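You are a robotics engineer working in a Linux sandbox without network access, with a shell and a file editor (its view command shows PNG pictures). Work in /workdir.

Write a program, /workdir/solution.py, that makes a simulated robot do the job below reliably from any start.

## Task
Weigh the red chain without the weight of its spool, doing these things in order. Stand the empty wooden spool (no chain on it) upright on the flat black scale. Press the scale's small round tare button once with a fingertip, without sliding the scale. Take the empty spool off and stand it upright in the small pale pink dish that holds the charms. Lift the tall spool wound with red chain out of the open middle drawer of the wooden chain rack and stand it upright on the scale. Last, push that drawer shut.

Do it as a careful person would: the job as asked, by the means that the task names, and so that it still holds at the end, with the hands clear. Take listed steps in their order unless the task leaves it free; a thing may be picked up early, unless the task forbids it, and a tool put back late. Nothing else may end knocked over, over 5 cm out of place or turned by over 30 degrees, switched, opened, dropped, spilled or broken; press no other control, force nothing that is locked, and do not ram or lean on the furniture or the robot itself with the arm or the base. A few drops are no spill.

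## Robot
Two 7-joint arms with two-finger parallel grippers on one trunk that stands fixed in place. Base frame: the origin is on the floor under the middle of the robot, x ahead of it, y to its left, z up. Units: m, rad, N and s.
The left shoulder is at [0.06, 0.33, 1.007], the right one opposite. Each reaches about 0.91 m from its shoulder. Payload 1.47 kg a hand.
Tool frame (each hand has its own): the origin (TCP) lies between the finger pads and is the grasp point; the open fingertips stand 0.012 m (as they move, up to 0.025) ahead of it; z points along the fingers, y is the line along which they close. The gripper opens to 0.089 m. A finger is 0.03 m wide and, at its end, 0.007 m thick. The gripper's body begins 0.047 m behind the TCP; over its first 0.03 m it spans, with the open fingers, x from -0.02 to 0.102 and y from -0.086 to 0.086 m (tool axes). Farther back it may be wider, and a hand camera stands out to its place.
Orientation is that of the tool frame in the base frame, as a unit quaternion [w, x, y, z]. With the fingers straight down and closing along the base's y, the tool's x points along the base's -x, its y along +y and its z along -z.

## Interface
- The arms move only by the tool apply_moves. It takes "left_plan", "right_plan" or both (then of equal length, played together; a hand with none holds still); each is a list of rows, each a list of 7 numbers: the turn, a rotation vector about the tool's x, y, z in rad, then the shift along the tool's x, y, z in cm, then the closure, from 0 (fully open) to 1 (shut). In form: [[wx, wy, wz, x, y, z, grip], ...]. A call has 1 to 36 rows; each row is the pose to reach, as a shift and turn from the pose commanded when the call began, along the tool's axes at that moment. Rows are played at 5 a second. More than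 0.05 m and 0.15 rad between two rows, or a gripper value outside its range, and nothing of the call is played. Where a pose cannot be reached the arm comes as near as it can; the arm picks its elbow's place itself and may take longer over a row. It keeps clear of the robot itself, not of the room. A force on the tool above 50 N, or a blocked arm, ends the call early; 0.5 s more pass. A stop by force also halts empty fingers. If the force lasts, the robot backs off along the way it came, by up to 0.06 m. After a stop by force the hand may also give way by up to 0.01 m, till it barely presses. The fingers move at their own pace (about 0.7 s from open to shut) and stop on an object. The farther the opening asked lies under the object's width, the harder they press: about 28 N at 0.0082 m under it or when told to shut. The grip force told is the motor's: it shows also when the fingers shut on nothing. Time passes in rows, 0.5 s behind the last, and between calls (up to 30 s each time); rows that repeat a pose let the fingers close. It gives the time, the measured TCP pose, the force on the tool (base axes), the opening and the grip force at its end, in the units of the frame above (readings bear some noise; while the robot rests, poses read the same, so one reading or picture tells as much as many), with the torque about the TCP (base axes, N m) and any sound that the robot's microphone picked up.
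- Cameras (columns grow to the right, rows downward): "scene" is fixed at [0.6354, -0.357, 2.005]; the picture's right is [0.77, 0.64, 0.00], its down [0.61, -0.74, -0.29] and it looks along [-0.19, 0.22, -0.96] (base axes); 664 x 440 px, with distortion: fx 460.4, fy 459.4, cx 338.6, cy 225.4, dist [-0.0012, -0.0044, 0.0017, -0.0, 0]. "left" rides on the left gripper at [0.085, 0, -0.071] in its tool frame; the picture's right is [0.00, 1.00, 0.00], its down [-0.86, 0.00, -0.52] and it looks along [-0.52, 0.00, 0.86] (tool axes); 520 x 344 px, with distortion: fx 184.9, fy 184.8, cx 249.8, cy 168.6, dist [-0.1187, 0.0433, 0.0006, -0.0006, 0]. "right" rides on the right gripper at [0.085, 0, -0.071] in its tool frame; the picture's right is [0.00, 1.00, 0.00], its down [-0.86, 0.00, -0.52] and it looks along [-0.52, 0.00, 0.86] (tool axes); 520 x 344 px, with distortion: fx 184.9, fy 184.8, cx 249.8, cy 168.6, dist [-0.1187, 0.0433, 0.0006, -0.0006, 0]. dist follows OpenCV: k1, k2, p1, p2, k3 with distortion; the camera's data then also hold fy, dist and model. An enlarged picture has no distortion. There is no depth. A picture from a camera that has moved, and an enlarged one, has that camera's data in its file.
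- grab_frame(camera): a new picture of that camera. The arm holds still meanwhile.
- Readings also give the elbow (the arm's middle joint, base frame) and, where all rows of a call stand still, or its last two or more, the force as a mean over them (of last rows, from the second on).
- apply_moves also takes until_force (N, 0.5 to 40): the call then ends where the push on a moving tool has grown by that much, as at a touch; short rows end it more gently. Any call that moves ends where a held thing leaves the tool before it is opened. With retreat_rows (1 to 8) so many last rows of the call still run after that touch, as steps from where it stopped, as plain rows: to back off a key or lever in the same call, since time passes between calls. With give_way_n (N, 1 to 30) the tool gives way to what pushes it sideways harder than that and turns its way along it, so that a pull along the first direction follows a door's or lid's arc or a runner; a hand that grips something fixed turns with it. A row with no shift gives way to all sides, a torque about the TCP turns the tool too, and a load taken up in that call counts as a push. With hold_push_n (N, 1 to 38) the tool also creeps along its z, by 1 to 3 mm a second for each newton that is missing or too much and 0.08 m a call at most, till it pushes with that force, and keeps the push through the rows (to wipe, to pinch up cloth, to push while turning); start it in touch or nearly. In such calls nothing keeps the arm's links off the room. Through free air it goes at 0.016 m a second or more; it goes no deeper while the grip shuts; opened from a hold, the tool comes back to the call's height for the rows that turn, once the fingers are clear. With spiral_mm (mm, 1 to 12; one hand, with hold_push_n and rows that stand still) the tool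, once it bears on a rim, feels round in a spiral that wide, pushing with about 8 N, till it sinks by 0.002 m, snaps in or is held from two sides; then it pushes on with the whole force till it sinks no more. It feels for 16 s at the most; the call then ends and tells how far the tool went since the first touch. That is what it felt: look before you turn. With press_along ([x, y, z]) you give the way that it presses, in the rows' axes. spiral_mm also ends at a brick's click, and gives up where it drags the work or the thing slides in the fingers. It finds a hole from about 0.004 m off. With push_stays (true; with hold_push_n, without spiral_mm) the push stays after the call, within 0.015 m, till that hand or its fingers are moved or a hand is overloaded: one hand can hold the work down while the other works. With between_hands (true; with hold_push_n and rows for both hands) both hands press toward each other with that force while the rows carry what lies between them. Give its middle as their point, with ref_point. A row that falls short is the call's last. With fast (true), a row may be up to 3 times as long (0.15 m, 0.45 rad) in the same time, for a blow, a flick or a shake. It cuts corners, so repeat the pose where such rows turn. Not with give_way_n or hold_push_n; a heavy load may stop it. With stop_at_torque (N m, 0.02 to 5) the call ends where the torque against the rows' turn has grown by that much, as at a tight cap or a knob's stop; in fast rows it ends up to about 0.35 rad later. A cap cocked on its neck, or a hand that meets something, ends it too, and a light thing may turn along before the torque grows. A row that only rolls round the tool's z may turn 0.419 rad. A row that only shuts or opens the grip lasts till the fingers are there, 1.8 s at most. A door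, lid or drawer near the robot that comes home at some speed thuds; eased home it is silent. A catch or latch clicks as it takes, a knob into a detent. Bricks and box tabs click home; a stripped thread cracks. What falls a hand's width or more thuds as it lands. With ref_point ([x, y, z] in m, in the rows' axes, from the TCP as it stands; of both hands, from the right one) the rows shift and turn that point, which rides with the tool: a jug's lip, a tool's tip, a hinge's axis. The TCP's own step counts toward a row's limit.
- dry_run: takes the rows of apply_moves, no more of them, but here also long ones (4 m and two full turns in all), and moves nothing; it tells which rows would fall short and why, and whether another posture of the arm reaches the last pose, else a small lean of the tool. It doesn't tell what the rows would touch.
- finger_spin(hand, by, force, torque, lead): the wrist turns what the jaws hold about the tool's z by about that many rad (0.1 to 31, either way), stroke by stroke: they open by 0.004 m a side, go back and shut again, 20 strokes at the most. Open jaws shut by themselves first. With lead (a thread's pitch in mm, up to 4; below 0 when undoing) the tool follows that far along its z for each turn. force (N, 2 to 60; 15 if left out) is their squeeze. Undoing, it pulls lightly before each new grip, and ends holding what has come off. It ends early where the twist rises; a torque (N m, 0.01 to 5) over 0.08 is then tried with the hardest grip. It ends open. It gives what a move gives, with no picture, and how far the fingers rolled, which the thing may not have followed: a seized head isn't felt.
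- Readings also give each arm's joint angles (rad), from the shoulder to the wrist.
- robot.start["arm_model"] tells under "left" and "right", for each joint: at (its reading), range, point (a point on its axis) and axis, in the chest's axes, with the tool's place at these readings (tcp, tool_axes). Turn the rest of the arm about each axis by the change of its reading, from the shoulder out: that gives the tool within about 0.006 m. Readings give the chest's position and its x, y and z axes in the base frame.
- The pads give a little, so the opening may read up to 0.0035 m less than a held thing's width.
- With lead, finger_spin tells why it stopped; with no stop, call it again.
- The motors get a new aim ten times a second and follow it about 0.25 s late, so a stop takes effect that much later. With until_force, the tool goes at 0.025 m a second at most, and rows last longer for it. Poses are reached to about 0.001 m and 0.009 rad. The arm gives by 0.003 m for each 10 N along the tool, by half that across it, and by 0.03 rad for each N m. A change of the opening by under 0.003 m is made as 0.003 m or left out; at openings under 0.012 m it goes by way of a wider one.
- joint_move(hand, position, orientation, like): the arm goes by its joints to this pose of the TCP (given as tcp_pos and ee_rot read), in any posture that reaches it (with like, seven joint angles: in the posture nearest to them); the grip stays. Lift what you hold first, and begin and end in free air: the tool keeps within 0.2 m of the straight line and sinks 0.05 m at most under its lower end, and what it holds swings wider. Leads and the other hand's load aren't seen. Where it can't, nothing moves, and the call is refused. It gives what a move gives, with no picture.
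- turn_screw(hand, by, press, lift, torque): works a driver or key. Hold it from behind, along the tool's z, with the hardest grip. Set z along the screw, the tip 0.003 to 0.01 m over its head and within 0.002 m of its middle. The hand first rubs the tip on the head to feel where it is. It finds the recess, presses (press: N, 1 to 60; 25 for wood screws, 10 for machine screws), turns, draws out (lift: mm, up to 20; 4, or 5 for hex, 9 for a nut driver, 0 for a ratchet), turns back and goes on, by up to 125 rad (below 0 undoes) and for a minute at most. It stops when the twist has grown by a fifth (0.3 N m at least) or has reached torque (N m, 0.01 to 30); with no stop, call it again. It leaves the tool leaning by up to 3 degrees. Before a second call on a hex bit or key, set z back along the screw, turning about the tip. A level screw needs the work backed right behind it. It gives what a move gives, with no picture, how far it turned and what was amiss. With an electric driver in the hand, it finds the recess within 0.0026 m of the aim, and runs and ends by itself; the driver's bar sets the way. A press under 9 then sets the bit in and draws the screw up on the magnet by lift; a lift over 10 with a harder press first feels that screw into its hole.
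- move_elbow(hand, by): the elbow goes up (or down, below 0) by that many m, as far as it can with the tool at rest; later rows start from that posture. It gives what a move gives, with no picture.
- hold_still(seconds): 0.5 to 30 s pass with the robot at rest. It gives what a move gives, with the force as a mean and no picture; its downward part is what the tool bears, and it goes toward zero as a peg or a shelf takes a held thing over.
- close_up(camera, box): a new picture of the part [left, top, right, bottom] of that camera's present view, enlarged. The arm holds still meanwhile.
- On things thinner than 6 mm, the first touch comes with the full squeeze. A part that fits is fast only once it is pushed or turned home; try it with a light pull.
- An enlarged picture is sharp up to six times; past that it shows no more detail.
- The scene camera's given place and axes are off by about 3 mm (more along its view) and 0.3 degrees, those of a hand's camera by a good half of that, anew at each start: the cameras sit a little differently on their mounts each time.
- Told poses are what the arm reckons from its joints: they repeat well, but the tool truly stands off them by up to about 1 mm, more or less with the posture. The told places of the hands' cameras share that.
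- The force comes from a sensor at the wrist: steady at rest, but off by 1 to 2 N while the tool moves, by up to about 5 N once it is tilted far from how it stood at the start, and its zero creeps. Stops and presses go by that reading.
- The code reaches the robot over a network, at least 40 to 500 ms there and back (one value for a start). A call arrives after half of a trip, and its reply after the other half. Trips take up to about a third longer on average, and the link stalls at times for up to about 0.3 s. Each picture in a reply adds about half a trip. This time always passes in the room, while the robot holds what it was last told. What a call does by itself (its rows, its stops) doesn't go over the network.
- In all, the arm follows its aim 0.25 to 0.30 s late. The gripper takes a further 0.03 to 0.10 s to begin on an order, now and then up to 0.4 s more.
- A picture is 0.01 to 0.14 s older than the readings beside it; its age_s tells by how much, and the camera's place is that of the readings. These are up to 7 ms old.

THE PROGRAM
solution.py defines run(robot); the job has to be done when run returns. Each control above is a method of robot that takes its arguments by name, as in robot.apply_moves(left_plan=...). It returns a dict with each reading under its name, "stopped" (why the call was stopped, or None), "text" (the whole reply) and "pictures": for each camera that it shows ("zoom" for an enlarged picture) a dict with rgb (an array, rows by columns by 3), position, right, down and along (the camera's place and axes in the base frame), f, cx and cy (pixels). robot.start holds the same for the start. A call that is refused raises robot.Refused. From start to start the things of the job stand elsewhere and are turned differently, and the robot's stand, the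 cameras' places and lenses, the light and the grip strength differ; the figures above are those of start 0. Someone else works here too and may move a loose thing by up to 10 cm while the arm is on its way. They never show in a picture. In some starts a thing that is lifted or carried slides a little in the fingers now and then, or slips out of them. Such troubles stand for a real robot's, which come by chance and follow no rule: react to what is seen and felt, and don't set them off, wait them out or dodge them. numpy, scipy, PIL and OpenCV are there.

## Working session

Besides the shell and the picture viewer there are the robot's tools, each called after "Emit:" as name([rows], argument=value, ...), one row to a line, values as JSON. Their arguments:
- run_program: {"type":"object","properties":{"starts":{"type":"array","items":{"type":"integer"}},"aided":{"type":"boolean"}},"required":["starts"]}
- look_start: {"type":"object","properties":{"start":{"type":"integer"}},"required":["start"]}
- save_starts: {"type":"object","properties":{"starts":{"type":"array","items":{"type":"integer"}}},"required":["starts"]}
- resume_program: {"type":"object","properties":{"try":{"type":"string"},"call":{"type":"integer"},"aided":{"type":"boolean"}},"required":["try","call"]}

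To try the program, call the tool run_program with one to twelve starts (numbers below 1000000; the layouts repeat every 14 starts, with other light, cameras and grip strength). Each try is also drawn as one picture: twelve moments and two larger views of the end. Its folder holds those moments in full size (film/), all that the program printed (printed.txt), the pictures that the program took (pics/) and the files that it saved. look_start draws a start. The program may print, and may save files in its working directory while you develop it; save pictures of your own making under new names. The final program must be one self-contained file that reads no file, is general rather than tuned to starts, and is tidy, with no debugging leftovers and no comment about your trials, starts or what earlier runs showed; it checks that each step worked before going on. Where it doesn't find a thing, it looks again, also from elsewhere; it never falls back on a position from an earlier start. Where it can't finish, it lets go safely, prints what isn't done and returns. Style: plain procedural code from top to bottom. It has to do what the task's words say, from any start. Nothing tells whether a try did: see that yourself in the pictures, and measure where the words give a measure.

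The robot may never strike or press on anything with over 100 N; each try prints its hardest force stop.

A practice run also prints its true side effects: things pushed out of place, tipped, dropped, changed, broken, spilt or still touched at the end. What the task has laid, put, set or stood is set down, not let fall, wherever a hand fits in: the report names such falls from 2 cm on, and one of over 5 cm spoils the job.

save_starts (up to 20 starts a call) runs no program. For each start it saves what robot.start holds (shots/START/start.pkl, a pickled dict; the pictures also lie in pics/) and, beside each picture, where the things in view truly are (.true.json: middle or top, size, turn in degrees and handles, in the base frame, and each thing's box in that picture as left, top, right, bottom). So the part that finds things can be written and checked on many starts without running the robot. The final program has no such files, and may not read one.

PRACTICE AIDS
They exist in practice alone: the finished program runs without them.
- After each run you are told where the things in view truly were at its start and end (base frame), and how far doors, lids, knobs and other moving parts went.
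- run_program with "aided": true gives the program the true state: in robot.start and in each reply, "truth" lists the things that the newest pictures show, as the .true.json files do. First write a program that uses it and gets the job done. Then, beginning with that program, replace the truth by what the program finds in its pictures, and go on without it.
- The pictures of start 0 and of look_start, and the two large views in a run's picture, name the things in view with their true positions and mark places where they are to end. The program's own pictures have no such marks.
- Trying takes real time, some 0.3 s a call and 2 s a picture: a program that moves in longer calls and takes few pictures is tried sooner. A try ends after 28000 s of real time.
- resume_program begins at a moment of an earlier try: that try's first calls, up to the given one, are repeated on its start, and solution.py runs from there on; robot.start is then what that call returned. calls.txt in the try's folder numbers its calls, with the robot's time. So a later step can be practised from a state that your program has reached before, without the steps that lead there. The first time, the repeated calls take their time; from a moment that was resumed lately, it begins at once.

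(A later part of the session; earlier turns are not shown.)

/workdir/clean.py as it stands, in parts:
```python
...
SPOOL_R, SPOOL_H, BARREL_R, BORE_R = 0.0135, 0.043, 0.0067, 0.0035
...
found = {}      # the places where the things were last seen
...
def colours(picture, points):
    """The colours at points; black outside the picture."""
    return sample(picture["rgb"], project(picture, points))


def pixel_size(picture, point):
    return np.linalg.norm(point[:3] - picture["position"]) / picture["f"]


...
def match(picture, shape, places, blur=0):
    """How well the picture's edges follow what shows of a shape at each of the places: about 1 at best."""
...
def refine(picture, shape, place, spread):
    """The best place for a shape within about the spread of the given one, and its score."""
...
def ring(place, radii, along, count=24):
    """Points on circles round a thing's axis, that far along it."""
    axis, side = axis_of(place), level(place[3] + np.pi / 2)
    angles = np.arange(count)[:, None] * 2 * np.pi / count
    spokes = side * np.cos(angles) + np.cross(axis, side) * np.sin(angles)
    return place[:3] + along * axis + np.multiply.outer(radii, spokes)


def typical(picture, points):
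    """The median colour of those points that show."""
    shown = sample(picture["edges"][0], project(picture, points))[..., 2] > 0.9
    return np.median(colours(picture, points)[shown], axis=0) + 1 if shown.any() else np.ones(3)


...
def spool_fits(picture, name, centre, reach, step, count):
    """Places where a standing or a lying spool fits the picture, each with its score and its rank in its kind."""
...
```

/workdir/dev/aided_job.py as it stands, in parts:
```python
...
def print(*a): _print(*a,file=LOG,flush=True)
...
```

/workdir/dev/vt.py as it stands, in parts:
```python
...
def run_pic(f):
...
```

```bash
cd /workdir && cat src/c_plan.py src/d_move.py src/e_see.py
```

```text
# ---------------------------------------------------------------- the arms' reach

def load_arms(start):
    chest = np.array(start["chest position"])
    for hand in HANDS:
        model = start["arm_model"][hand]
        axis = np.array(model["axis"])
        arms[hand] = dict(at=np.array(model["at"]), range=np.array(model["range"]),
                          point=np.array(model["point"]) + chest, tcp=np.array(model["tcp"]) + chest,
                          axis=axis / np.linalg.norm(axis, axis=1, keepdims=True),
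                          tool=Rotation.from_matrix(np.transpose(model["tool_axes"])).as_matrix())


def bearing(hand, point):
    """The heading from a hand's shoulder to points."""
    away = np.asarray(point)[..., :2] - arms[hand]["point"][0, :2]
    return np.arctan2(away[..., 1], away[..., 0])


def forward(hand, q):
    """TCP, tool axes, joint points and joint axes for rows of joint angles."""
    arm = arms[hand]
    turn, shift = np.tile(np.eye(3), (len(q), 1, 1)), np.zeros((len(q), 3))
    points, axes = [], []
    for point, axis, angle in zip(arm["point"], arm["axis"], (q - arm["at"]).T):
        points.append(turn @ point + shift)
        axes.append(turn @ axis)
        skew, angle = np.cross(np.eye(3), axis), angle[:, None, None]
        turn = turn @ (np.eye(3) + np.sin(angle) * skew + (1 - np.cos(angle)) * (skew @ skew))
        shift = points[-1] - turn @ point
    return turn @ arm["tcp"] + shift, turn @ arm["tool"], np.stack(points, 1), np.stack(axes, 1)


def follow(hand, q, poses, rounds):
    """The joint angles near q that reach the poses, and by how much each misses."""
    goal, limits = tool_axes(poses), arms[hand]["range"]
    for left in range(rounds, -1, -1):
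        tcp, tool, points, axes = forward(hand, q)
        twist = Rotation.from_matrix(goal @ tool.transpose(0, 2, 1)).as_rotvec()
        error = np.hstack([poses[:, :3] - tcp, 0.3 * twist])
        if not left:
            return q, np.linalg.norm(error, axis=1)
        rates = np.concatenate([np.cross(axes, tcp[:, None] - points), 0.3 * axes], 2)
        weights = np.linalg.solve(rates.transpose(0, 2, 1) @ rates + 2e-4 * np.eye(6), error[..., None])
        step = (rates @ weights)[..., 0]
        step /= np.maximum(1, np.abs(step).max(1, keepdims=True) / 0.3)
        q = np.clip(q + step, limits[:, 0] + 0.01, limits[:, 1] - 0.01)


def easy_posture(hand, poses):
    """Joint angles for poses with the elbow up, and whether each pose is reached so."""
    sign, toward = np.sign(arms[hand]["axis"][0, 2]), bearing(hand, poses)
    q = np.tile([0.0, 0.1, 0.0, 1.6, 0.0, 1.5, 0.0], (len(poses), 1))
    q[:, 0], q[:, 6] = sign * toward, sign * wrap(toward - poses[:, 3])
    q[:, 5] -= poses[:, 4]
    q, miss = follow(hand, q, poses, 14)
    return q, (miss < 0.001) & (q[:, 3] > 0.62) & (q[:, 3] < 2.85) & (np.abs(q[:, 6]) < 2.8)


def balls(hand, q, width, load=None):
    """Centres and radii of balls that cover the gripper, its load and the arm."""
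    tcp, tool, points, _ = forward(hand, q)
    finger = FINGER_BALLS + (0, width / 2, 0, 0)
    local = [finger, finger * (1, -1, 1, 1), HAND_BALLS]
    if load:
        local.append([(*(load["middle"] + load["axis"] * along), 0.014) for along in (-0.011, 0.011)])
    local = np.vstack(local)
    links = [points[:, a] + share * (points[:, b] - points[:, a])
             for a, b in ((0, 2), (3, 4)) for share in (0, 0.2, 0.4, 0.6, 0.8, 1)]
    centres = np.hstack([tcp[:, None] + local[:, :3] @ tool.transpose(0, 2, 1), np.stack(links, 1)])
    return centres, np.append(local[:, 3], [LINK_R] * len(links))


def other_hand(hand):
    return HANDS[hand == "left"]


def laden(hand):
    return held.get("hand") == hand


def strain(hand, stages, width, solids):
    """How awkward each choice is, given its pose at every stage; infinite where it can't be done."""
    cost = 0.15 * np.abs(wrap(stages[0][:, 3] - bearing(hand, stages[0])))
    for poses in stages:
        alive = np.flatnonzero(np.isfinite(cost))
        if not len(alive):
            break
        q, reached = easy_posture(hand, poses[alive])
        centres, radii = balls(hand, q, width)
        free = distance(centres, solids) - radii
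        low = centres[..., 2] - radii < CLUTTER_Z
        extra = (2 * np.maximum(1.0 - q[:, 3], 0) + 2 * np.maximum(0.6 - q[:, 5], 0)
                 + 15 * np.maximum(np.minimum(radii, 0.03) - free, 0).sum(1)
                 + 10 * (low * radii * clutter(centres)).sum(1))
        cost[alive] += np.where(reached & (free.min(1) > 0.001), extra, np.inf)
    return cost


def route_room(hand, q, solids):
    """The free room round each ball of a moving arm, from the solids and from the other arm."""
    centres, radii = balls(hand, q, now[hand + "_width"], held if laden(hand) else None)
    other = other_hand(hand)
    theirs, their_radii = balls(other, np.array([now[other + "_joint angles"]]), now[other + "_width"])
    large = their_radii > 0.01
    between = np.linalg.norm(centres[:, :, None] - theirs[0, large], axis=-1) - their_radii[large] - 0.02
    return np.minimum(distance(centres, solids), between.min(-1)) - radii


def route_costs(hand, routes, solids, needed, swivel):
    """What each route of four poses costs; infinite where the arm can't follow it with the room needed."""
    paths = np.concatenate([np.linspace(routes[:, k], routes[:, k + 1], 15)[1:] for k in range(3)])
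    q = np.tile(now[hand + "_joint angles"], (len(routes), 1))
    least_bend, most_swivel = min(0.55, q[0, 3]) - 0.03, max(swivel, abs(q[0, 2]) + 0.2)
    cost, alive = np.zeros(len(routes)), np.arange(len(routes))
    if laden(hand):
        peril = 40 * np.exp(-np.maximum(inland(paths), -0.01) / 0.035) + 40 * (paths[..., 2] - BENCH_Z)
        cost += (peril[1:] * np.linalg.norm(np.diff(paths[..., :3], axis=0), axis=-1)).sum(0)
    for poses in paths:
        reached, miss = follow(hand, q, poses[alive], 3)
        fine = ((miss < 0.002) & (reached[:, 3] > least_bend) & (reached[:, 3] < 2.9)
                & (np.abs(reached[:, 2]) < most_swivel) & (route_room(hand, reached, solids) > needed).all(1))
        cost[alive] += np.where(fine, np.linalg.norm(reached - q, axis=1), np.inf)
        q, alive = reached[fine], alive[fine]
        if not len(alive):
            return cost
    cost[alive] += 2 * np.linalg.norm(q - easy_posture(hand, routes[:1, 3])[0], axis=1)
    return cost


def plan_route(hand, goal):
    """Poses that lead a hand to the goal, or None. A spool is carried low and well inside the bench's edges."""
    start, goal = hand_pose(hand), np.array(goal)
    goal[3] = bearing(hand, goal) + wrap(goal[3] - bearing(hand, goal))
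    small_things = (*BENCH_BOX[:5], CLUTTER_Z - BENCH_Z - 0.015, 0.0)
    solids = furniture() + boxes(found["rack"], [small_things]) + spool_solids(held.get("name"))
    ends = np.vstack([now[hand + "_joint angles"], easy_posture(hand, goal[None])[0]])
    at_ends = route_room(hand, ends, solids).min(0)
    shoulder, random = arms[hand]["point"][0], np.random.default_rng(0)
    for count, spread, margin, swivel in ((60, 0.4, 0.02, 1.0), (200, 1, 0.02, 1.3), (200, 0.5, 0.01, 1.3),
                                          (500, 1, 0.004, np.pi)):
        needed = np.minimum(margin, at_ends - 0.004)
        routes = np.tile(np.linspace(start, goal, 4), (count, 1, 1))
        via, size = routes[1:, 1:3], (count - 1, 2)
        via[...] = start + np.sort(random.uniform(-0.1, 1.1, (*size, 3)).clip(0, 1), 1)[..., [0, 0, 1, 2, 2]] * (goal - start)
        via[..., :2] += random.uniform(-0.15, 0.15, (*size, 2)) * spread
        via[..., 2] += 0.25 * spread * random.uniform(0, 1, size) ** (3 if laden(hand) else 1)
        if not laden(hand):
            via[..., :2] += random.uniform(-0.1, 0.6 * spread, (*size, 1)) * (shoulder[:2] - via[..., :2])
            via[..., 4] += random.uniform(-0.2, 0.5, size) * spread
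        cost = route_costs(hand, routes, solids, needed, swivel)
        if np.isfinite(cost.min()):
            break
    else:
        return None
    for step in (0.08, 0.05, 0.03, 0.02) if laden(hand) else (0.04,):
        routes = np.tile(routes[np.argmin(cost)], (80, 1, 1))
        routes[1:, 1:3] += random.normal(0, step, (79, 2, 5)) * (1, 1, 0.4, 3, 1) * (random.random((79, 2, 5)) < 0.5)
        cost = route_costs(hand, routes, solids, needed, swivel)
    return routes[np.argmin(cost), 1:]

# ---------------------------------------------------------------- moving

def note(reply):
    now.update({key: value for key, value in reply.items() if key != "pictures"})
    return reply


def hand_frame(hand):
    w, x, y, z = now[hand + "_ee_rot"]
    return np.array(now[hand + "_tcp_pos"]), Rotation.from_quat([x, y, z, w]).as_matrix()


def hand_pose(hand):
    """A hand's pose, with the heading counted the way that the wrist is wound."""
    tcp, tool = hand_frame(hand)
    heading = np.arctan2(tool[0, 1], -tool[1, 1])
    wound = bearing(hand, tcp) - np.sign(arms[hand]["axis"][0, 2]) * now[hand + "_joint angles"][6]
    return np.array([*tcp, wound + wrap(heading - wound), np.arctan2(tool[2, 0], -tool[2, 2])])


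def play(robot, hand, poses, **options):
    """One call with a row for each pose. Tells why it was stopped, or None."""
    tcp, tool = hand_frame(hand)
    poses = np.array(poses)
    turns = Rotation.from_matrix(tool.T @ tool_axes(poses)).as_rotvec()
    rows = np.column_stack([turns, 100 * (poses[:, :3] - tcp) @ tool, np.full(len(poses), closure[hand])])
    stopped = note(robot.apply_moves(**{hand + "_plan": rows.tolist()}, **options))["stopped"]
    if laden(hand) and now[hand + "_width"] < BARREL_R:
        place = carried(held, hand_pose(hand))
        found[held["name"]] = np.array([place[0], place[1], ground(place) + SPOOL_H / 2, 0.0, 0.0])
        tumbled.add(held["name"])
        unsure.add(held["name"])
        held.clear()
        raise Slipped
    return stopped


def steps(start, corners, stride):
    """Poses along straight legs from the start through the corners, a stride apart at most."""
    poses = []
    for corner in corners:
        turn = np.linalg.norm(corner[3:] - start[3:])
        count = int(max(np.linalg.norm(corner[:3] - start[:3]) / stride, turn / 0.12)) + 1
        poses += list(np.linspace(start, corner, count + 1)[1:])
        start = corner
    return poses


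def move(robot, hand, corners, stride=0.012, wound=False, **options):
    """Move a hand along straight legs. Tells why it was stopped, or None."""
    start, corners = hand_pose(hand), np.array(corners)
    if not wound:
        corners[:, 3] = start[3] + wrap(corners[:, 3] - start[3])
    poses = steps(start, corners, stride)
    poses.append(poses[-1])
    longest = 30 if np.ptp(poses, axis=0)[3:].sum() < 2 else 16
    for part in np.array_split(poses, (len(poses) - 1) // longest + 1):
        stopped = play(robot, hand, part, **options)
        if stopped:
            return stopped
    return None


def set_width(robot, hand, width):
    wanted = float(np.clip(1 - width / FULL_WIDTH, 0, 1))
    if wanted != closure[hand]:
        closure[hand] = wanted
        note(robot.apply_moves(**{hand + "_plan": [[0.0] * 6 + [wanted]] * 3}))


def travel(robot, hand, goal):
    """Bring a hand to a pose through free air. Tells whether it got there."""
    for _ in range(4):
        if apart(hand_pose(hand), goal) < 0.006:
            return True
        route = plan_route(hand, goal)
        if route is None:
            return False
        move(robot, hand, route, stride=0.018 if laden(hand) else 0.04, wound=True)
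    return apart(hand_pose(hand), goal) < 0.012


def park(robot, hand):
    """Draw a hand back beside its shoulder, out of the other's way and out of the picture."""
    shoulder = arms[hand]["point"][0]
    side = np.sign(shoulder[1])
    outward, tilt = grid(side * np.array([-10, 5, 20, 35]) * DEG, np.array([10, 25]) * DEG)
    poses = pose_for(shoulder + 0.27 * level(outward) + 0.24 * UP, np.zeros(3), outward, tilt)
    if apart(poses, hand_pose(hand)).min() > 0.02:
        cost = strain(hand, [poses], FULL_WIDTH, furniture()) - side * outward
        for choice in np.argsort(cost)[:3]:
            if np.isfinite(cost[choice]) and travel(robot, hand, poses[choice]):
                break

# ---------------------------------------------------------------- matching outlines

def line(*corners, z=None, step=0.03):
    """Short segments along a line through corners, which lie at height z if it is given."""
    corners = np.array([corner if z is None else (*corner, z) for corner in corners])
    legs = [np.linspace(a, b, int(np.linalg.norm(b - a) / step) + 2) for a, b in zip(corners, corners[1:])]
    return np.concatenate([np.stack([leg[:-1], leg[1:]], 1) for leg in legs])


def arc(radius, z, count, centre=(0.0, 0.0), span=(0, 360)):
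    """Short segments that touch a circle."""
    angles = np.linspace(*span, 2 * count + 1)[1::2] * DEG
    middles = np.array([*centre, z]) + radius * level(angles)
    return middles[:, None] + 0.1 * radius * np.stack([-level(angles + np.pi / 2), level(angles + np.pi / 2)], 1)


def oblong(centre, half, z, step):
    signs = np.array([(-1, -1), (1, -1), (1, 1), (-1, 1), (-1, -1)])
    return line(*(centre + signs * half), z=z, step=step)


def outlines():
    """The edges that each thing shows, in its own frame."""
    drawer = np.concatenate(
        [line((x, 0.035), (x, 0.385), z=0.232, step=0.035) for x in (-0.056, -0.046)]
        + [line((-0.067, y, 0.241), (-0.028, y, 0.241), step=0.012) for y in (0.02, 0.031)]
        + [line((-0.03, y), (0.06, y), z=0.19, step=0.015) for y in (0.02, 0.031)]
        + [line((-0.088, y, 0.14), (-0.067, y, 0.241), step=0.03) for y in (0.02, 0.031)])
    side = line((0.002, 0.0, 0.0), (0.254, 0.0, 0.0), step=0.04)
    bench = np.concatenate([line((-0.227, -0.6), (-0.227, -0.308), (-0.075, -0.308), (-0.075, -0.02), z=0.0),
                            line((0.262, -0.02), (0.262, -0.308), z=0.0, step=0.05)])
    inner = np.array(SCALE_HALF) - SCALE_CORNER
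    case = [line(sign * np.array(a), sign * np.array(b), z=-0.001, step=0.02) for sign in (1, -1)
            for a, b in (((SCALE_HALF[0], -inner[1]), (SCALE_HALF[0], inner[1])),
                         ((-inner[0], SCALE_HALF[1]), (inner[0], SCALE_HALF[1])))]
    case += [arc(SCALE_CORNER, -0.001, 2, inner * signs, (90 * k, 90 * k + 90))
             for k, signs in enumerate([(1, 1), (-1, 1), (-1, -1), (1, -1)])]
    panel = np.concatenate([oblong(DISPLAY_AT, DISPLAY_HALF, 0.0, 0.01), arc(BUTTON_R, 0.003, 6, BUTTON_AT)])
    end = SPOOL_H / 2
    profile = [line((0, r * BARREL_R, -0.011), (0, r * BARREL_R, 0.011), step=0.005) for r in (1, -1)]
    profile += [line((0, r * 0.008, z * 0.0138), (0, r * 0.013, z * 0.0183), step=0.004)
                for r in (1, -1) for z in (1, -1)]
    far_rim, near_rim = (arc(SPOOL_R - 0.0004, z * (end - 0.0004), 8, span=(-85, 85)) for z in (-1, 1))
    face = np.concatenate([arc(SPOOL_R, end - 0.0005, 20), arc(BORE_R, end, 8)])
    return dict(
        rack=np.concatenate([drawer, side, bench]), drawer=drawer,
        scale=np.concatenate(case + [panel]), panel=panel,
        dish=np.concatenate([arc(DISH_R, DISH_Z - BENCH_Z, 30), arc(DISH_FLOOR_R, DISH_FLOOR_Z - BENCH_Z, 15)]),
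        face=face, profile=np.concatenate(profile + [far_rim, near_rim]),
        end_on=np.concatenate([face, far_rim] + [part[part[:, 0, 2] < 0] for part in profile]))


OUTLINES = outlines()


def spread_out(picture, shape, places, local):
    """The base-frame points for a shape's own points; a spool turns its x to the camera."""
    axis, front = axis_of(places), level(places[..., 3])
    if shape in ("face", "profile", "end_on"):
        front = picture["position"] - places[..., :3]
        front = front - axis * np.sum(front * axis, -1, keepdims=True)
        front = front / np.linalg.norm(front, axis=-1, keepdims=True)
    frames = np.stack([front, np.cross(axis, front), axis], -2)
    return places[..., None, :3].astype(np.float32) + local.astype(np.float32) @ frames.astype(np.float32)


def project(picture, points):
    """The pixels where points show."""
    axes = np.float32([picture["right"], picture["down"], picture["along"]])
    seen = (np.float32(points) - np.float32(picture["position"])).reshape(-1, 3) @ axes.T
    depth = np.maximum(seen[:, 2], 0.01)
    x, y = seen[:, 0] / depth, seen[:, 1] / depth
    if "dist" in picture:
        k1, k2, p1, p2, k3 = np.float32(picture["dist"])
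        r = np.minimum(x * x + y * y, 4)
        swell = 1 + r * (k1 + r * (k2 + r * k3)) + 2 * (p1 * y + p2 * x)
        x, y = x * swell + p2 * r, y * swell + p1 * r
    pixels = np.stack([picture["f"] * x + picture["cx"], picture.get("fy", picture["f"]) * y + picture["cy"]], -1)
    return np.float32(pixels).reshape(*np.shape(points)[:-1], 2)


def sample(image, pixels):
    """An image's values at pixels."""
    flat = pixels.reshape(-1, 2)
    rows = np.resize(flat, (len(flat) // 256 + 1, 256, 2))
    values = cv2.remap(image, rows, None, cv2.INTER_LINEAR).reshape(-1, *image.shape[2:])
    return values[:len(flat)].reshape(*pixels.shape[:-1], *image.shape[2:])


def colours(picture, points):
    """The colours at points; black outside the picture."""
    return sample(picture["rgb"], project(picture, points))


def pixel_size(picture, point):
    return np.linalg.norm(point[:3] - picture["position"]) / picture["f"]


def uncovered(picture):
    """1 at the pixels that the camera's own gripper doesn't hide."""
    mask, hand = np.ones(picture["rgb"].shape[:2], np.float32), picture["camera"]
    if hand in HANDS:
        tcp, tool = hand_frame(hand)
        half = now[hand + "_width"] / 2
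        tip = 0.026 - 6 * half ** 2
        finger = [(half - 0.001, tip), (half + 0.009, tip), (half - 0.001, -0.02), (half + 0.014, -0.025)]
        links = [(half, -0.02), (half + 0.02, -0.022), (0.062, -0.06), (0.0, -0.06)]
        parts = [[(x, side * y, z) for x in (-0.015, 0.015) for y, z in part]
                 for part in (finger, links) for side in (1, -1)]
        parts.append([(x, y, -0.05) for x in (0.005, 0.03) for y in (-0.045, 0.045)])
        if laden(hand):
            parts.append([held["middle"] + held["axis"] * end + 0.011 * np.array(corner)
                          for end in (-SPOOL_H / 2, SPOOL_H / 2) for corner in zip(*grid(*[(-1, 1)] * 3))])
        for part in parts:
            cv2.fillConvexPoly(mask, cv2.convexHull(np.int32(project(picture, tcp + np.array(part) @ tool.T))), 0)
    return mask


def prepared(picture, camera, softness):
    """The picture with the way that its edges run, as doubled angles; a clear edge has a length near 1."""
    picture = dict(picture, camera=camera, softness=softness, rgb=np.float32(picture["rgb"]))
    image = cv2.GaussianBlur(np.log(picture["rgb"] + 20), (0, 0), softness)
    dx, dy = (cv2.Sobel(image, -1, *order, scale=softness / 8) for order in ((1, 0), (0, 1)))
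    xx, yy, xy = np.sum(dx * dx, 2), np.sum(dy * dy, 2), np.sum(dx * dy, 2)
    gain = 1.5 / (xx + yy + cv2.GaussianBlur(xx + yy, (0, 0), 2.5 * softness) + 0.0004)
    mask = uncovered(picture)
    picture["edges"] = {0: np.dstack([(xx - yy) * gain * mask, 2 * xy * gain * mask, mask])}
    return picture


def match(picture, shape, places, blur=0):
    """How well the picture's edges follow what shows of a shape at each of the places: about 1 at best."""
    fields, blur, scores = picture["edges"], round(blur), []
    if blur not in fields:
        gain = np.hypot(1, blur / picture["softness"] / 1.5)
        fields[blur] = cv2.GaussianBlur(fields[0], (0, 0), blur) * np.float32([gain, gain, 1])
    local = OUTLINES[shape].transpose(1, 0, 2).reshape(-1, 3)
    for part in np.array_split(places, len(places) // 500 + 1):
        first, second = np.split(project(picture, spread_out(picture, shape, part, local)), 2, axis=1)
        edges = sample(fields[blur], (first + second) / 2)
        dx, dy = np.moveaxis(second - first, -1, 0)
        along = (edges[..., 0] * (dy * dy - dx * dx) - edges[..., 1] * 2 * dx * dy) / (dx * dx + dy * dy + 1e-9)
        scores.append(np.minimum(along, 1).mean(1) / (0.3 + 0.7 * edges[..., 2].mean(1)))
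    return np.concatenate(scores)


def refine(picture, shape, place, spread):
    """The best place for a shape within about the spread of the given one, and its score."""
    random, spread = np.random.default_rng(0), np.array(spread)
    pixels = spread[0] / pixel_size(picture, place)
    while True:
        places = place + spread * np.vstack([np.zeros(5), random.uniform(-1, 1, (300, 5))])
        scores = match(picture, shape, places, pixels / 5)
        place, spread, pixels = places[np.argmax(scores)], 0.7 * spread, 0.7 * pixels
        if pixels < 0.4:
            return place, scores.max()


def search(picture, shape, spots, turns, step, count, free):
    """The best few places for a shape, given its possible spots and [heading, lean] pairs."""
    spot, turn = grid(np.arange(len(spots)), np.arange(len(turns)))
    places = np.hstack([spots[spot], np.array(turns)[turn]])
    if not len(places):
        return []
    scores = match(picture, shape, places, 0.5 * step / pixel_size(picture, spots.mean(0)))
    size, best = np.abs(OUTLINES[shape]).max(), []
    for _ in range(count):
        place = places[np.argmax(scores)]
        spread = np.multiply(free, [step, step, step, step / size, step / size]) * 1.5
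        best.append(refine(picture, shape, place, spread))
        scores[(gap(places, place) < 3 * step) & (np.abs(wrap(places[:, 3] - place[3])) < 1)] = -1
    return sorted(best, key=lambda pair: -pair[1])


def headings(step, start=0, stop=360, lean=0):
    return [(heading * DEG, lean * DEG) for heading in np.arange(start, stop, step)]
```

```bash
cd /workdir && cat dev/log.py dev/vt.py dev/show.py dev/sum.sh; ls runs | tail -40; tail -30 runs/018_start50/printed.txt
```

```text
# ---- development logging
import pickle, time, traceback
np.set_printoptions(precision=3,suppress=True,linewidth=200)
TRUE={}; LOG=open('log.txt','w'); CALLS=[0]; NP=[0]
def log(*a): print('%3d %6.1f'%(CALLS[0],now.get('t') or 0),*a,file=LOG,flush=True)
TN={'empty':'empty spool','red':'red enamel chain spool','scale':'bench scale','dish':'charm dish'}
_note=note
def note(reply):
    for t in reply.get('truth',[]): TRUE[t['name']]=dict(t,t=reply.get('t') or 0)
    CALLS[0]+=1
    return _note(reply)
_play=play
def play(robot,hand,poses,**o):
    try: s=_play(robot,hand,poses,**o)
    except Slipped: log('SLIPPED',hand_pose(hand),now['stopped']); raise
    log('   move',hand[0],len(poses),hand_pose(hand),'miss %.1f'%(1000*apart(hand_pose(hand),np.array(poses[-1]))),'F',np.round(now[hand+'_wrist_force'],1),'w',now[hand+'_width'],(s or '')[:40],'CLICK' if 'click' in now['text'] else '','THUD' if 'thud' in now['text'] else '')
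    return s
_prepared=prepared
def prepared(p,camera,soft):
    NP[0]+=1; q=dict(p); q['state']={k:v for k,v in now.items() if k not in('text','arm_model')}; q['state'].update(held=dict(held),found=dict(found),unsure=set(unsure))
    pickle.dump(q,open('x_%03d_%s%s.pkl'%(NP[0],camera,'_z' if soft>1 else ''),'wb'))
    return _prepared(p,camera,soft)
def tinfo(name):
    t=TRUE.get(TN[name])
    if not t or name not in found: return ''
    c=np.array(t.get('centre') or t['top']); return 'err %s tilt %s age %.0f'%(np.round(1000*(found[name][:3]-c)),t.get('tilt'),now['t']-t['t'])
_see=see
def see(robot,camera,name,centre,reach):
    n=NP[0]; old=found.get(name); r=_see(robot,camera,name,centre,reach)
    log('SEE',camera,name,r,'pics %d-%d'%(n+1,NP[0]),found.get(name),'' if old is None else 'shift %.0f'%(1000*gap(old,found[name])),'unsure' if name in unsure else '',tinfo(name))
    if held and TRUE.get(TN[held['name']]):
        t=TRUE[TN[held['name']]]; log('   in hand off',np.round(1000*(np.array(t['centre'])-carried(held,hand_pose(held['hand']))[:3]),1),'tilt',t['tilt'],'age %.0f'%(now['t']-t['t']))
    return r
def traced(name,show):
    f=globals()[name]
    def g(*a):
        t=time.time(); r=f(*a); log(name,[x for x in a if isinstance(x,str)],show(r),'%.1fs'%(time.time()-t)); return r
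    globals()[name]=g
traced('plan_grip',lambda g:(g['hand'],g['way_in'][-1],g['opening'],round(g['cost'],2)))
traced('plan_rest',lambda g:(g['hand'],g['pose'],g['on_goal'],round(g['cost'],2)))
traced('plan_press',lambda g:(g['hand'],g['pose'],round(g['cost'],2)))
traced('plan_route',lambda r:r is not None)
for n in('shows_zero','drawer_out','likeness','sight_rack','pick','plan_push'): traced(n,lambda r:r)
_search=search; LAST=[]
def search(picture,shape,*a):
    r=_search(picture,shape,*a)
    if r and (picture['softness']>1 or shape not in('face','profile')): log('      fit',picture['camera'],NP[0],shape,' '.join('%.2f'%x[1] for x in r[:3]))
    return r
_run=run
def run(robot):
    try: _run(robot)
    except Exception: log(traceback.format_exc()); raise
    log('END',found)
import pickle,json,time,glob,sys,os
for f in('a_head','b_geom','c_plan','d_move','e_see','f_find','g_job'): exec(open(f'/workdir/src/{f}.py').read())
np.set_printoptions(precision=3,suppress=True,linewidth=200)
def things(s):
    T={}
    for c in ['scene','left','right']:
        for t in json.load(open(f'/workdir/shots/{s%14}/pics/000_{c}.true.json'))['things']: T.setdefault(t['name'],t)
    return T
def true_places(s,T=None):
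    T0=things(s); T={**T0,**(T or {})}; t=T0['red enamel chain spool']; a=(t['yaw']+90)*DEG
    P=dict(rack=np.array([*(np.array(t['centre'])-0.151*level(a+np.pi/2))[:2],0.94,a,0]))
    t=T['bench scale']; P['scale']=np.array([*t['centre'][:2],SCALE_Z,t['yaw']*DEG,0])
    t=T['charm dish']; P['dish']=np.array([*(t.get('top') or t['centre'])[:2],0.94,0,0])
    for k,n in(('empty','empty spool'),('red','red enamel chain spool')):
        t=T[n]; P[k]=np.array([*t['centre'][:2],t['foot_top_z'][0]+SPOOL_H/2,0,0])
    return P
def start_pic(s,cam='scene'):
    st=pickle.load(open(f'/workdir/shots/{s}/start.pkl','rb')); note(st)
    return prepared(st['pictures'][cam],cam,0.8)
def run_pic(f):
    p=pickle.load(open(f,'rb')); now.update(p['state'])
    cam='scene' if p['position'][2]>1.7 else min(HANDS,key=lambda h:np.linalg.norm(np.array(now[h+'_tcp_pos'])-p['position']))
    held.clear()
    if 'held' in p['state']: held.update(p['state']['held'])
    elif cam!='scene' and 0.02<now[cam+'_width']<0.03:
        ax=UP@hand_frame(cam)[1]; held.update(hand=cam,axis=ax,middle=FLANGE_AT-ax*SPOOL_H/2)
    s=int(f.split('start')[1].split('/')[0])
    return prepared(p,cam,0.8 if 'dist' in p else 1.5),true_places(s,{t['name']:t for t in p['state'].get('truth',[])})
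def draw(p,items,k=1):
    im=cv2.resize((p['rgb'][:,:,::-1]*(0.6+0.4*p['edges'][0][...,2:])).astype(np.uint8),None,fx=k,fy=k,interpolation=cv2.INTER_CUBIC)
    for shape,place in items:
        uv=project(p,spread_out(p,shape,np.array(place),OUTLINES[shape].reshape(-1,3))).reshape(-1,2,2)
        for a,b in uv:
            if np.abs([a,b]).max()<3000: cv2.line(im,tuple(((a+.5)*k*16-8).astype(int).tolist()),tuple(((b+.5)*k*16-8).astype(int).tolist()),(0,255,0),1,cv2.LINE_AA,4)
    return im
def err(a,b): d=a-b; return np.round([d[0]*1000,d[1]*1000,d[2]*1000,wrap(d[3])/DEG],1)
sys.path.insert(0,'/workdir/dev'); from mont import mont
# show.py RUN n n n ... : montage of logged pictures
import sys,glob,pickle,cv2,numpy as np
sys.path.insert(0,'/workdir/dev'); from mont import mont
run=sys.argv[1]; ims=[]
for n in sys.argv[2:]:
    f=glob.glob(f'/workdir/runs/{run}/x_{int(n):03d}_*')[0]; p=pickle.load(open(f,'rb')); im=np.ascontiguousarray(p['rgb'][:,:,::-1]).astype(np.uint8)
    im=cv2.resize(im,(600,400)); cv2.putText(im,f.split('/')[-1][2:-4],(5,20),0,0.6,(0,255,255),2); ims.append(im)
while len(ims)%2: ims.append(ims[0]*0)
cv2.imwrite('/workdir/tmp/a.png',np.vstack([np.hstack(ims[i:i+2]) for i in range(0,len(ims),2)]))
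# sum.sh RUNPREFIX : slips, misses and odd events of each try
for d in /workdir/runs/$1*; do echo "$(basename $d) slips $(grep -c SLIPPED $d/log.txt) misses $(grep -c 'SEE.*False' $d/log.txt) nopick $(grep -c 'pick .*False' $d/log.txt) noroute $(grep -c 'plan_route.*False' $d/log.txt) clicks $(grep -c CLICK $d/log.txt) thud $(grep -c THUD $d/log.txt) moved $(grep SEE $d/log.txt | grep -cE 'shift ([2-9][0-9]|[0-9]{3})') $(grep likeness $d/log.txt | awk '{printf "%.2f ",$5}') $(head -c 70 $d/printed.txt | head -1)"; done
008_start24
008_start25
008_start26
008_start27
009_start17
010_start25
014_start17
014_start19
014_start25
015_start17
015_start19
015_start25
016_start28
016_start29
016_start30
016_start31
016_start32
016_start33
016_start34
016_start35
016_start36
016_start37
016_start38
016_start40
017_start20
017_start26
017_start35
017_start36
017_start41
017_start42
018_start20
018_start43
018_start44
018_start45
018_start46
018_start47
018_start48
018_start49
018_start50
018_start51
Stopped: the drawer won't shut. Not done: shut the drawer, check the spools.
```

```bash
cd /workdir && grep -n -A40 "plan_push" runs/018_start50/log.txt | head -70; grep -h drawer_out runs/01[5-8]*/log.txt | head -40; grep -h -B1 drawer_out runs/01[5-8]*/log.txt | grep fit | head -40
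```

```text
117: 84  159.0 plan_push [] ('left', [array([0.398, 0.366, 1.143, 0.783, 0.873]), array([0.508, 0.475, 1.143, 0.783, 0.873]), array([0.533, 0.5  , 1.143, 0.783, 0.873])]) 0.1s
118- 85  162.1 plan_route ['left'] True 0.4s
119- 86  165.1    move l 9 [0.399 0.365 1.143 0.787 0.873] miss 1.5 F [-1.   1.9  0.6] w 0.0   
120- 87  172.2    move l 21 [0.508 0.474 1.144 0.787 0.871] miss 2.3 F [-1.6  0.4  0.4] w 0.0   
121- 88  175.9    move l 19 [0.524 0.491 1.144 0.778 0.87 ] miss 14.1 F [-1.4  1.1  0.7] w 0.0 stopped in row 15 (left hand): the force CLICK 
122- 89  179.9    move l 16 [0.399 0.366 1.142 0.786 0.876] miss 2.9 F [-0.6  1.6  0.6] w 0.0   
123- 89  179.9 plan_route ['left'] True 0.5s
124- 90  183.5    move l 11 [0.281 0.484 1.247 0.605 0.174] miss 1.7 F [-0.1  0.6 -0.3] w 0.0   
125- 91  183.5       fit scene 34 drawer 0.62 0.57
126- 91  183.5 drawer_out [] [0.592 0.499 0.94  0.796 0.   ] 1.4s
127: 91  183.5 plan_push [] ('left', [array([0.468, 0.406, 1.143, 0.957, 0.873]), array([0.512, 0.472, 1.143, 0.957, 0.873]), array([0.537, 0.496, 1.143, 0.957, 0.873])]) 0.1s
128- 91  183.5 plan_route ['left'] True 0.5s
129- 92  187.6    move l 12 [0.469 0.407 1.144 0.963 0.877] miss 3.1 F [-0.7  1.5  0.5] w 0.0   
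130- 93  191.7    move l 11 [0.512 0.472 1.144 0.952 0.867] miss 2.2 F [-1.   1.5  0.7] w 0.0   
131- 94  195.3    move l 19 [0.527 0.487 1.143 0.957 0.874] miss 14.0 F [-2.3  0.9  0.6] w 0.0 stopped in row 15 (left hand): the force  
132- 95  198.1    move l 10 [0.469 0.406 1.144 0.956 0.872] miss 1.2 F [-0.8  1.8  0.4] w 0.0   
133- 95  198.1 plan_route ['left'] True 0.5s
134- 96  201.5    move l 11 [0.28  0.485 1.246 0.612 0.175] miss 1.7 F [-0.2  1.   0.2] w 0.0   
135- 97  201.5       fit scene 35 drawer 0.63 0.58
136- 97  201.5 drawer_out [] [0.592 0.499 0.94  0.796 0.   ] 1.3s
137: 97  201.5 plan_push [] ('left', [array([0.468, 0.406, 1.143, 0.957, 0.873]), array([0.512, 0.472, 1.143, 0.957, 0.873]), array([0.537, 0.496, 1.143, 0.957, 0.873])]) 0.1s
138- 97  201.5 plan_route ['left'] True 0.5s
139- 98  205.3    move l 11 [0.469 0.406 1.143 0.959 0.877] miss 1.5 F [-0.8  1.8  0.7] w 0.0   
140- 99  209.4    move l 11 [0.512 0.472 1.143 0.958 0.874] miss 1.0 F [-0.8  1.5  0.2] w 0.0   
141-100  213.0    move l 19 [0.528 0.486 1.143 0.959 0.873] miss 13.8 F [-2.3  0.8  0.7] w 0.0 stopped in row 15 (left hand): the force  
142-101  215.8    move l 10 [0.468 0.406 1.143 0.958 0.866] miss 2.3 F [-1.2  1.7  0.3] w 0.0   
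143-101  215.8 plan_route ['left'] True 0.5s
144-102  219.2    move l 11 [0.281 0.485 1.248 0.605 0.175] miss 2.0 F [0.3 0.3 0. ] w 0.0   
145-103  219.2       fit scene 36 drawer 0.64 0.56
146-103  219.2 drawer_out [] [0.592 0.498 0.94  0.795 0.   ] 1.5s
147-103  219.2 END {'rack': array([0.526, 0.454, 0.94 , 0.783, 0.   ]), 'drawer': array([0.592, 0.498, 0.94 , 0.795, 0.   ]), 'scale': array([0.613, 0.371, 0.958, 0.855, 0.   ]), 'dish': array([0.861, 0.334, 0.94 , 0.   , 0.   ]), 'empty': array([0.862, 0.331, 0.967, 0.   , 0.   ]), 'red': array([0.6  , 0.382, 0.979, 0.   , 0.   ])}
 87  214.1 drawer_out [] None 1.8s
 84  209.2 drawer_out [] None 1.3s
111  244.1 drawer_out [] None 1.5s
 87  189.1 drawer_out [] None 1.6s
101  232.1 drawer_out [] None 1.3s
 85  201.5 drawer_out [] None 1.1s
 84  188.0 drawer_out [] None 1.2s
 85  196.0 drawer_out [] None 1.4s
 83  201.3 drawer_out [] None 1.6s
 84  187.5 drawer_out [] None 1.8s
 84  194.5 drawer_out [] None 2.1s
 86  225.5 drawer_out [] None 1.7s
103  245.4 drawer_out [] None 1.2s
124  266.2 drawer_out [] None 1.2s
105  227.3 drawer_out [] None 1.1s
177  280.7 drawer_out [] None 0.9s
 98  186.7 drawer_out [] None 1.3s
 88  189.3 drawer_out [] None 1.5s
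 95  216.7 drawer_out [] None 1.9s
110  225.1 drawer_out [] None 1.4s
 90  189.8 drawer_out [] None 1.3s
115  200.4 drawer_out [] None 1.4s
 93  176.4 drawer_out [] None 1.4s
 90  217.2 drawer_out [] None 1.9s
 92  207.4 drawer_out [] None 1.5s
 95  219.5 drawer_out [] None 1.6s
 91  183.5 drawer_out [] [0.592 0.499 0.94  0.796 0.   ] 1.4s
 97  201.5 drawer_out [] [0.592 0.499 0.94  0.796 0.   ] 1.3s
103  219.2 drawer_out [] [0.592 0.498 0.94  0.795 0.   ] 1.5s
 96  204.2 drawer_out [] None 1.5s
124  266.2       fit scene 57 drawer 0.37 0.30
105  227.3       fit scene 36 drawer 0.41 0.39
177  280.7       fit scene 106 drawer 0.56 0.44
 98  186.7       fit scene 39 drawer 0.53 0.47
 88  189.3       fit scene 31 drawer 0.36 0.28
 95  216.7       fit scene 34 drawer 0.39 0.29
110  225.1       fit scene 38 drawer 0.42 0.33
 90  189.8       fit scene 32 drawer 0.38 0.38
115  200.4       fit scene 53 drawer 0.22 0.19
 93  176.4       fit scene 34 drawer 0.44 0.43
 90  217.2       fit scene 32 drawer 0.41 0.31
 92  207.4       fit scene 34 drawer 0.37 0.35
 95  219.5       fit scene 33 drawer 0.34 0.32
 91  183.5       fit scene 34 drawer 0.62 0.57
 97  201.5       fit scene 35 drawer 0.63 0.58
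103  219.2       fit scene 36 drawer 0.64 0.56
 96  204.2       fit scene 35 drawer 0.34 0.28
```

```bash
cd /workdir && grep -n -B8 -A8 "SEE.*False" runs/018_start45/log.txt | head -120
```

```text
99- 67  127.7 plan_route ['left'] True 0.5s
100- 68  129.6    move l 4 [ 0.476  0.35   1.253 -0.001  0.734] miss 2.1 F [1.2 1.8 0.8] w 0.0392   
101- 70  129.6       fit left 29 face 0.66 0.25
102- 71  129.6       fit left 30 face 0.65 0.30
103- 72  129.6       fit left 31 face 0.68 0.28
104- 73  129.6       fit left 32 face 0.65 0.25
105- 74  129.6       fit left 33 face 0.72 0.37
106- 74  129.6       fit left 33 profile 0.30 0.28
107: 74  129.6 SEE left red False pics 28-33 [0.593 0.351 1.102 0.    0.   ] shift 0  err [-3. -1. -7.] tilt 0 age 130
108- 76  129.6       fit scene 35 face 0.81 0.32
109- 76  129.6       fit scene 35 profile 0.40 0.38
110- 77  129.6       fit scene 36 face 0.67 0.31
111- 78  129.6       fit scene 37 face 0.74 0.47
112- 78  129.6       fit scene 37 profile 0.32 0.31
113- 79  129.6       fit scene 38 face 0.70 0.70
114- 80  129.6       fit scene 39 face 0.65 0.64
115: 80  129.6 SEE scene red False pics 34-39 [0.593 0.351 1.102 0.    0.   ] shift 0  err [-3. -1. -7.] tilt 0 age 130
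116- 80  129.6 plan_route ['left'] True 0.5s
117- 81  134.2    move l 9 [0.282 0.485 1.248 0.611 0.439] miss 1.3 F [0.9 1.2 0.6] w 0.0392   
118- 83  134.2       fit scene 41 face 0.82 0.33
119- 83  134.2       fit scene 41 profile 0.40 0.39
120- 84  134.2       fit scene 42 face 0.67 0.31
121- 85  134.2       fit scene 43 face 0.31 0.25
122- 86  134.2       fit scene 44 face 0.70 0.69
123- 87  134.2       fit scene 45 face 0.74 0.28
124- 87  134.2       fit scene 45 profile 0.34 0.33
125: 87  134.2 SEE scene red False pics 40-45 [0.593 0.351 1.102 0.    0.   ] shift 0  err [-3. -1. -7.] tilt 0 age 134
126- 88  136.7 plan_route ['left'] True 0.5s
127- 89  139.4    move l 8 [0.475 0.351 1.253 0.01  0.732] miss 1.6 F [1.5 1.4 1.4] w 0.0889   
128- 91  139.4       fit left 47 face 0.88 0.28
129- 91  139.4       fit left 47 profile 0.30 0.25
130- 91  139.4 SEE left red True pics 46-47 [0.593 0.351 1.102 0.    0.   ] shift 0  err [-3. -1. -7.] tilt 0 age 139
131- 91  139.4 plan_grip ['red', 'scale'] ('left', array([0.595, 0.351, 1.131, 0.005, 0.349]), 0.039, np.float64(0.75)) 0.1s
132- 93  141.4       fit left 48 drawer 0.88 0.68 0.62
133- 94  150.7    move l 21 [0.596 0.35  1.153 0.004 0.352] miss 1.0 F [0.6 0.3 0.3] w 0.0395   
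```

```bash
cd /workdir && sed -n 88,100p runs/018_start45/log.txt; python3 dev/show.py 018_start45 27 28 29 30 35 47
```

```text
 61  117.3       fit right 24 face 0.84 0.21
 61  117.3       fit right 24 profile 0.40 0.34
 61  117.3 SEE right empty True pics 23-24 [ 0.858 -0.151  0.967  0.     0.   ] shift 3  err [-0.  1. -1.] tilt 0 age 117
 61  117.3 plan_route ['right'] True 0.4s
 62  122.8    move r 20 [ 0.28  -0.484  1.246 -0.613  0.441] miss 3.0 F [0.2 0.3 0. ] w 0.0483   
 62  122.8 plan_route ['left'] True 0.5s
 63  125.5    move l 8 [0.473 0.369 1.254 0.008 0.732] miss 0.9 F [1.6 1.6 0.6] w 0.0889   
 65  125.5       fit left 26 face 0.85 0.30
 65  125.5       fit left 26 profile 0.33 0.31
 66  125.5 SEE left red True pics 25-27 [0.593 0.351 1.102 0.    0.   ]   err [-3. -1. -7.] tilt 0 age 126
 66  125.5 plan_grip ['red', 'scale'] ('left', array([0.595, 0.351, 1.131, 0.005, 0.349]), 0.039, np.float64(0.75)) 0.1s
 67  127.7 plan_route ['left'] True 0.5s
 68  129.6    move l 4 [ 0.476  0.35   1.253 -0.001  0.734] miss 2.1 F [1.2 1.8 0.8] w 0.0392   
```

View /workdir/tmp/a.png

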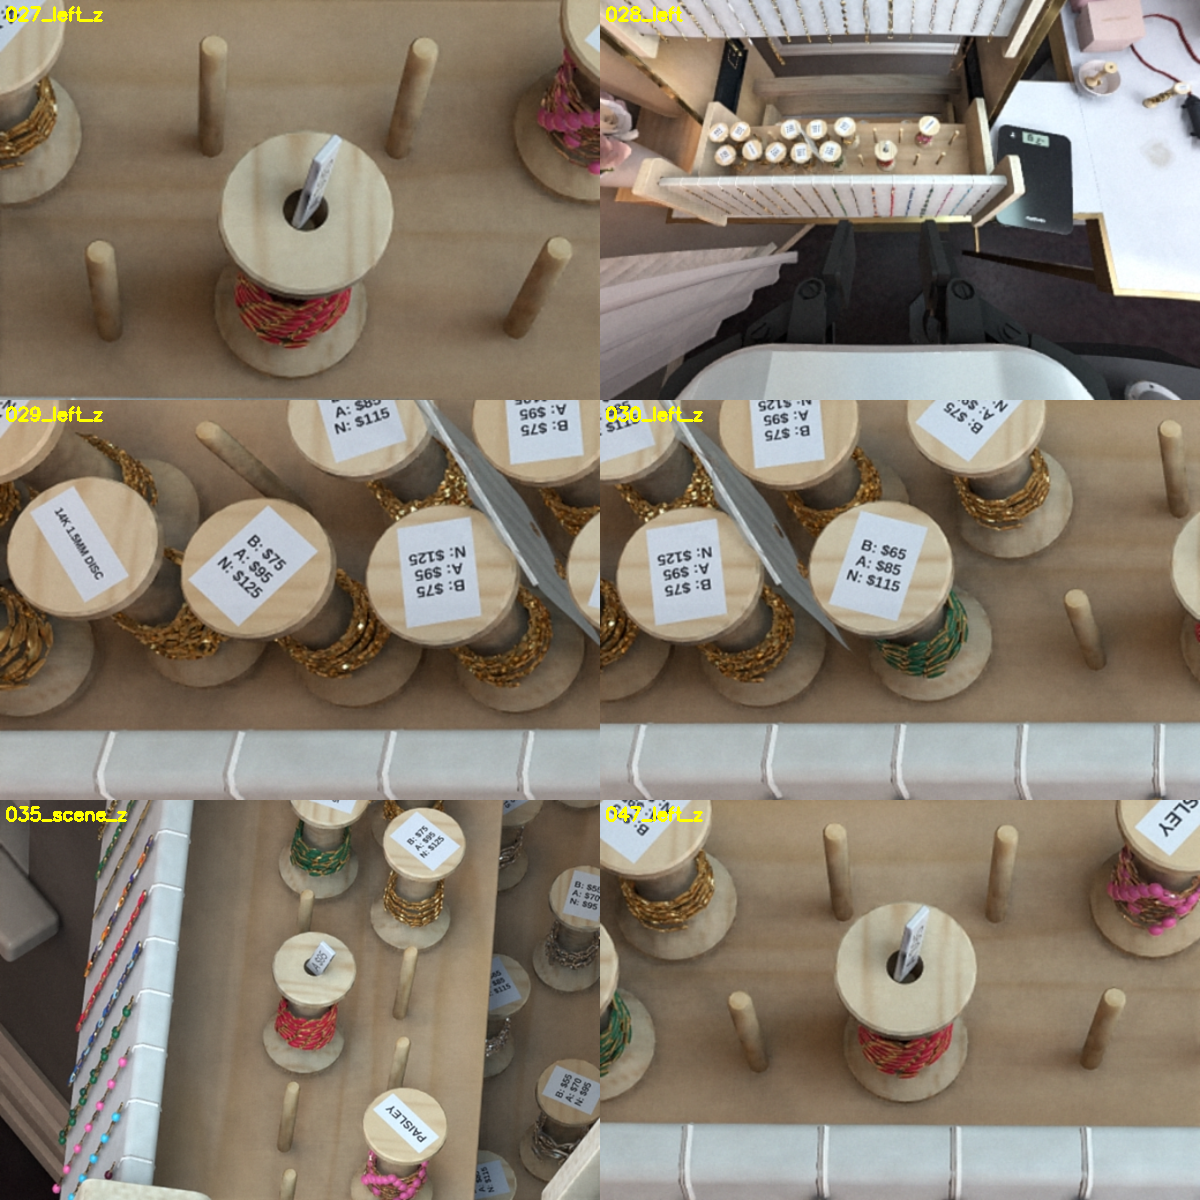

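```bash
cd /workdir && cat > tmp/t20.py <<'E'
exec(open('/workdir/dev/vt.py').read())
d='/workdir/runs/018_start45/'
p,P=run_pic(glob.glob(d+'x_028*')[0]); found.update(p['state']['found'])
r=found['red']; print(r, colours(p,r[None,:3]+(0.008,0,SPOOL_H/2)), match(p,'face',r[None]), refine(p,'face',r,(0.003,0.003,0.002,0,0)))
for x in np.arange(-0.012,0.0121,0.002): print(round(x,3),colours(p,r[None,:3]+(x,0,SPOOL_H/2)))
for g in spool_fits(p,'red',r,0.16,max(0.002,pixel_size(p,r)),5): print(g)
for n in (35,41,47,26):
    p,P=run_pic(glob.glob(d+'x_%03d*'%n)[0])
    for place,s,k in spool_fits(p,'red',r,0.025,0.0015,2)[:1]:
        wood = typical(p, ring(place, [0.006, 0.008, 0.0105], SPOOL_H / 2))
        bore = colours(p, ring(place, [0.0015, 0.0026], SPOOL_H / 2)).sum(-1)
        print(n,place,s,wood,np.percentile(bore,[5,10,25,50])/wood.sum())
E
OMP_NUM_THREADS=1 python3 tmp/t20.py
```

```text
[0.593 0.351 1.102 0.    0.   ] [[210.379 214.893 206.861]] [0.818] (array([0.594, 0.352, 1.099, 0.   , 0.   ]), np.float32(0.8526947))
-0.012 [[227.461 217.871 198.26 ]]
-0.01 [[246.014 245.67  224.723]]
-0.008 [[242.725 243.219 222.189]]
-0.006 [[243.781 244.586 224.246]]
-0.004 [[228.078 227.344 209.844]]
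-0.002 [[148.868 149.243 137.91 ]]
0.0 [[137.273 139.313 135.019]]
0.002 [[155.912 158.916 157.145]]
0.004 [[174.154 179.917 178.748]]
0.006 [[183.731 190.084 188.504]]
0.008 [[210.379 214.893 206.861]]
0.01 [[221.945 222.262 206.355]]
0.012 [[215.814 208.576 187.889]]
(array([0.593, 0.488, 1.101, 0.   , 0.   ]), np.float32(0.81142086), 0)
(array([0.592, 0.418, 1.102, 0.   , 0.   ]), np.float32(0.78950346), 1)
(array([0.626, 0.403, 1.101, 0.   , 0.   ]), np.float32(0.74475354), 2)
(array([0.624, 0.438, 1.1  , 0.   , 0.   ]), np.float32(0.6999817), 3)
(array([0.627, 0.297, 1.101, 0.   , 0.   ]), np.float32(0.64870036), 4)
(array([0.621, 0.308, 1.092, 2.598, 1.578]), np.float32(0.25935817), 0)
(array([ 0.591,  0.351,  1.095, -3.13 ,  1.714]), np.float32(0.2562126), 1)
(array([ 0.592,  0.351,  1.093, -3.135,  1.708]), np.float32(0.2546815), 2)
(array([ 0.616,  0.309,  1.094, -2.588,  1.528]), np.float32(0.20307776), 3)
(array([0.589, 0.341, 1.092, 2.016, 1.717]), np.float32(0.18343821), 4)
35 [0.589 0.351 1.102 0.    0.   ] 0.8115074 [199.677 197.209 176.345] [0.239 0.277 0.563 0.752]
41 [0.589 0.351 1.102 0.    0.   ] 0.8181316 [201.362 198.906 177.862] [0.224 0.279 0.542 0.755]
47 [0.593 0.351 1.099 0.    0.   ] 0.88466316 [191.006 186.218 163.721] [0.112 0.127 0.216 0.473]
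26 [0.593 0.351 1.099 0.    0.   ] 0.86271 [193.883 188.653 166.571] [0.113 0.124 0.19  0.404]
```

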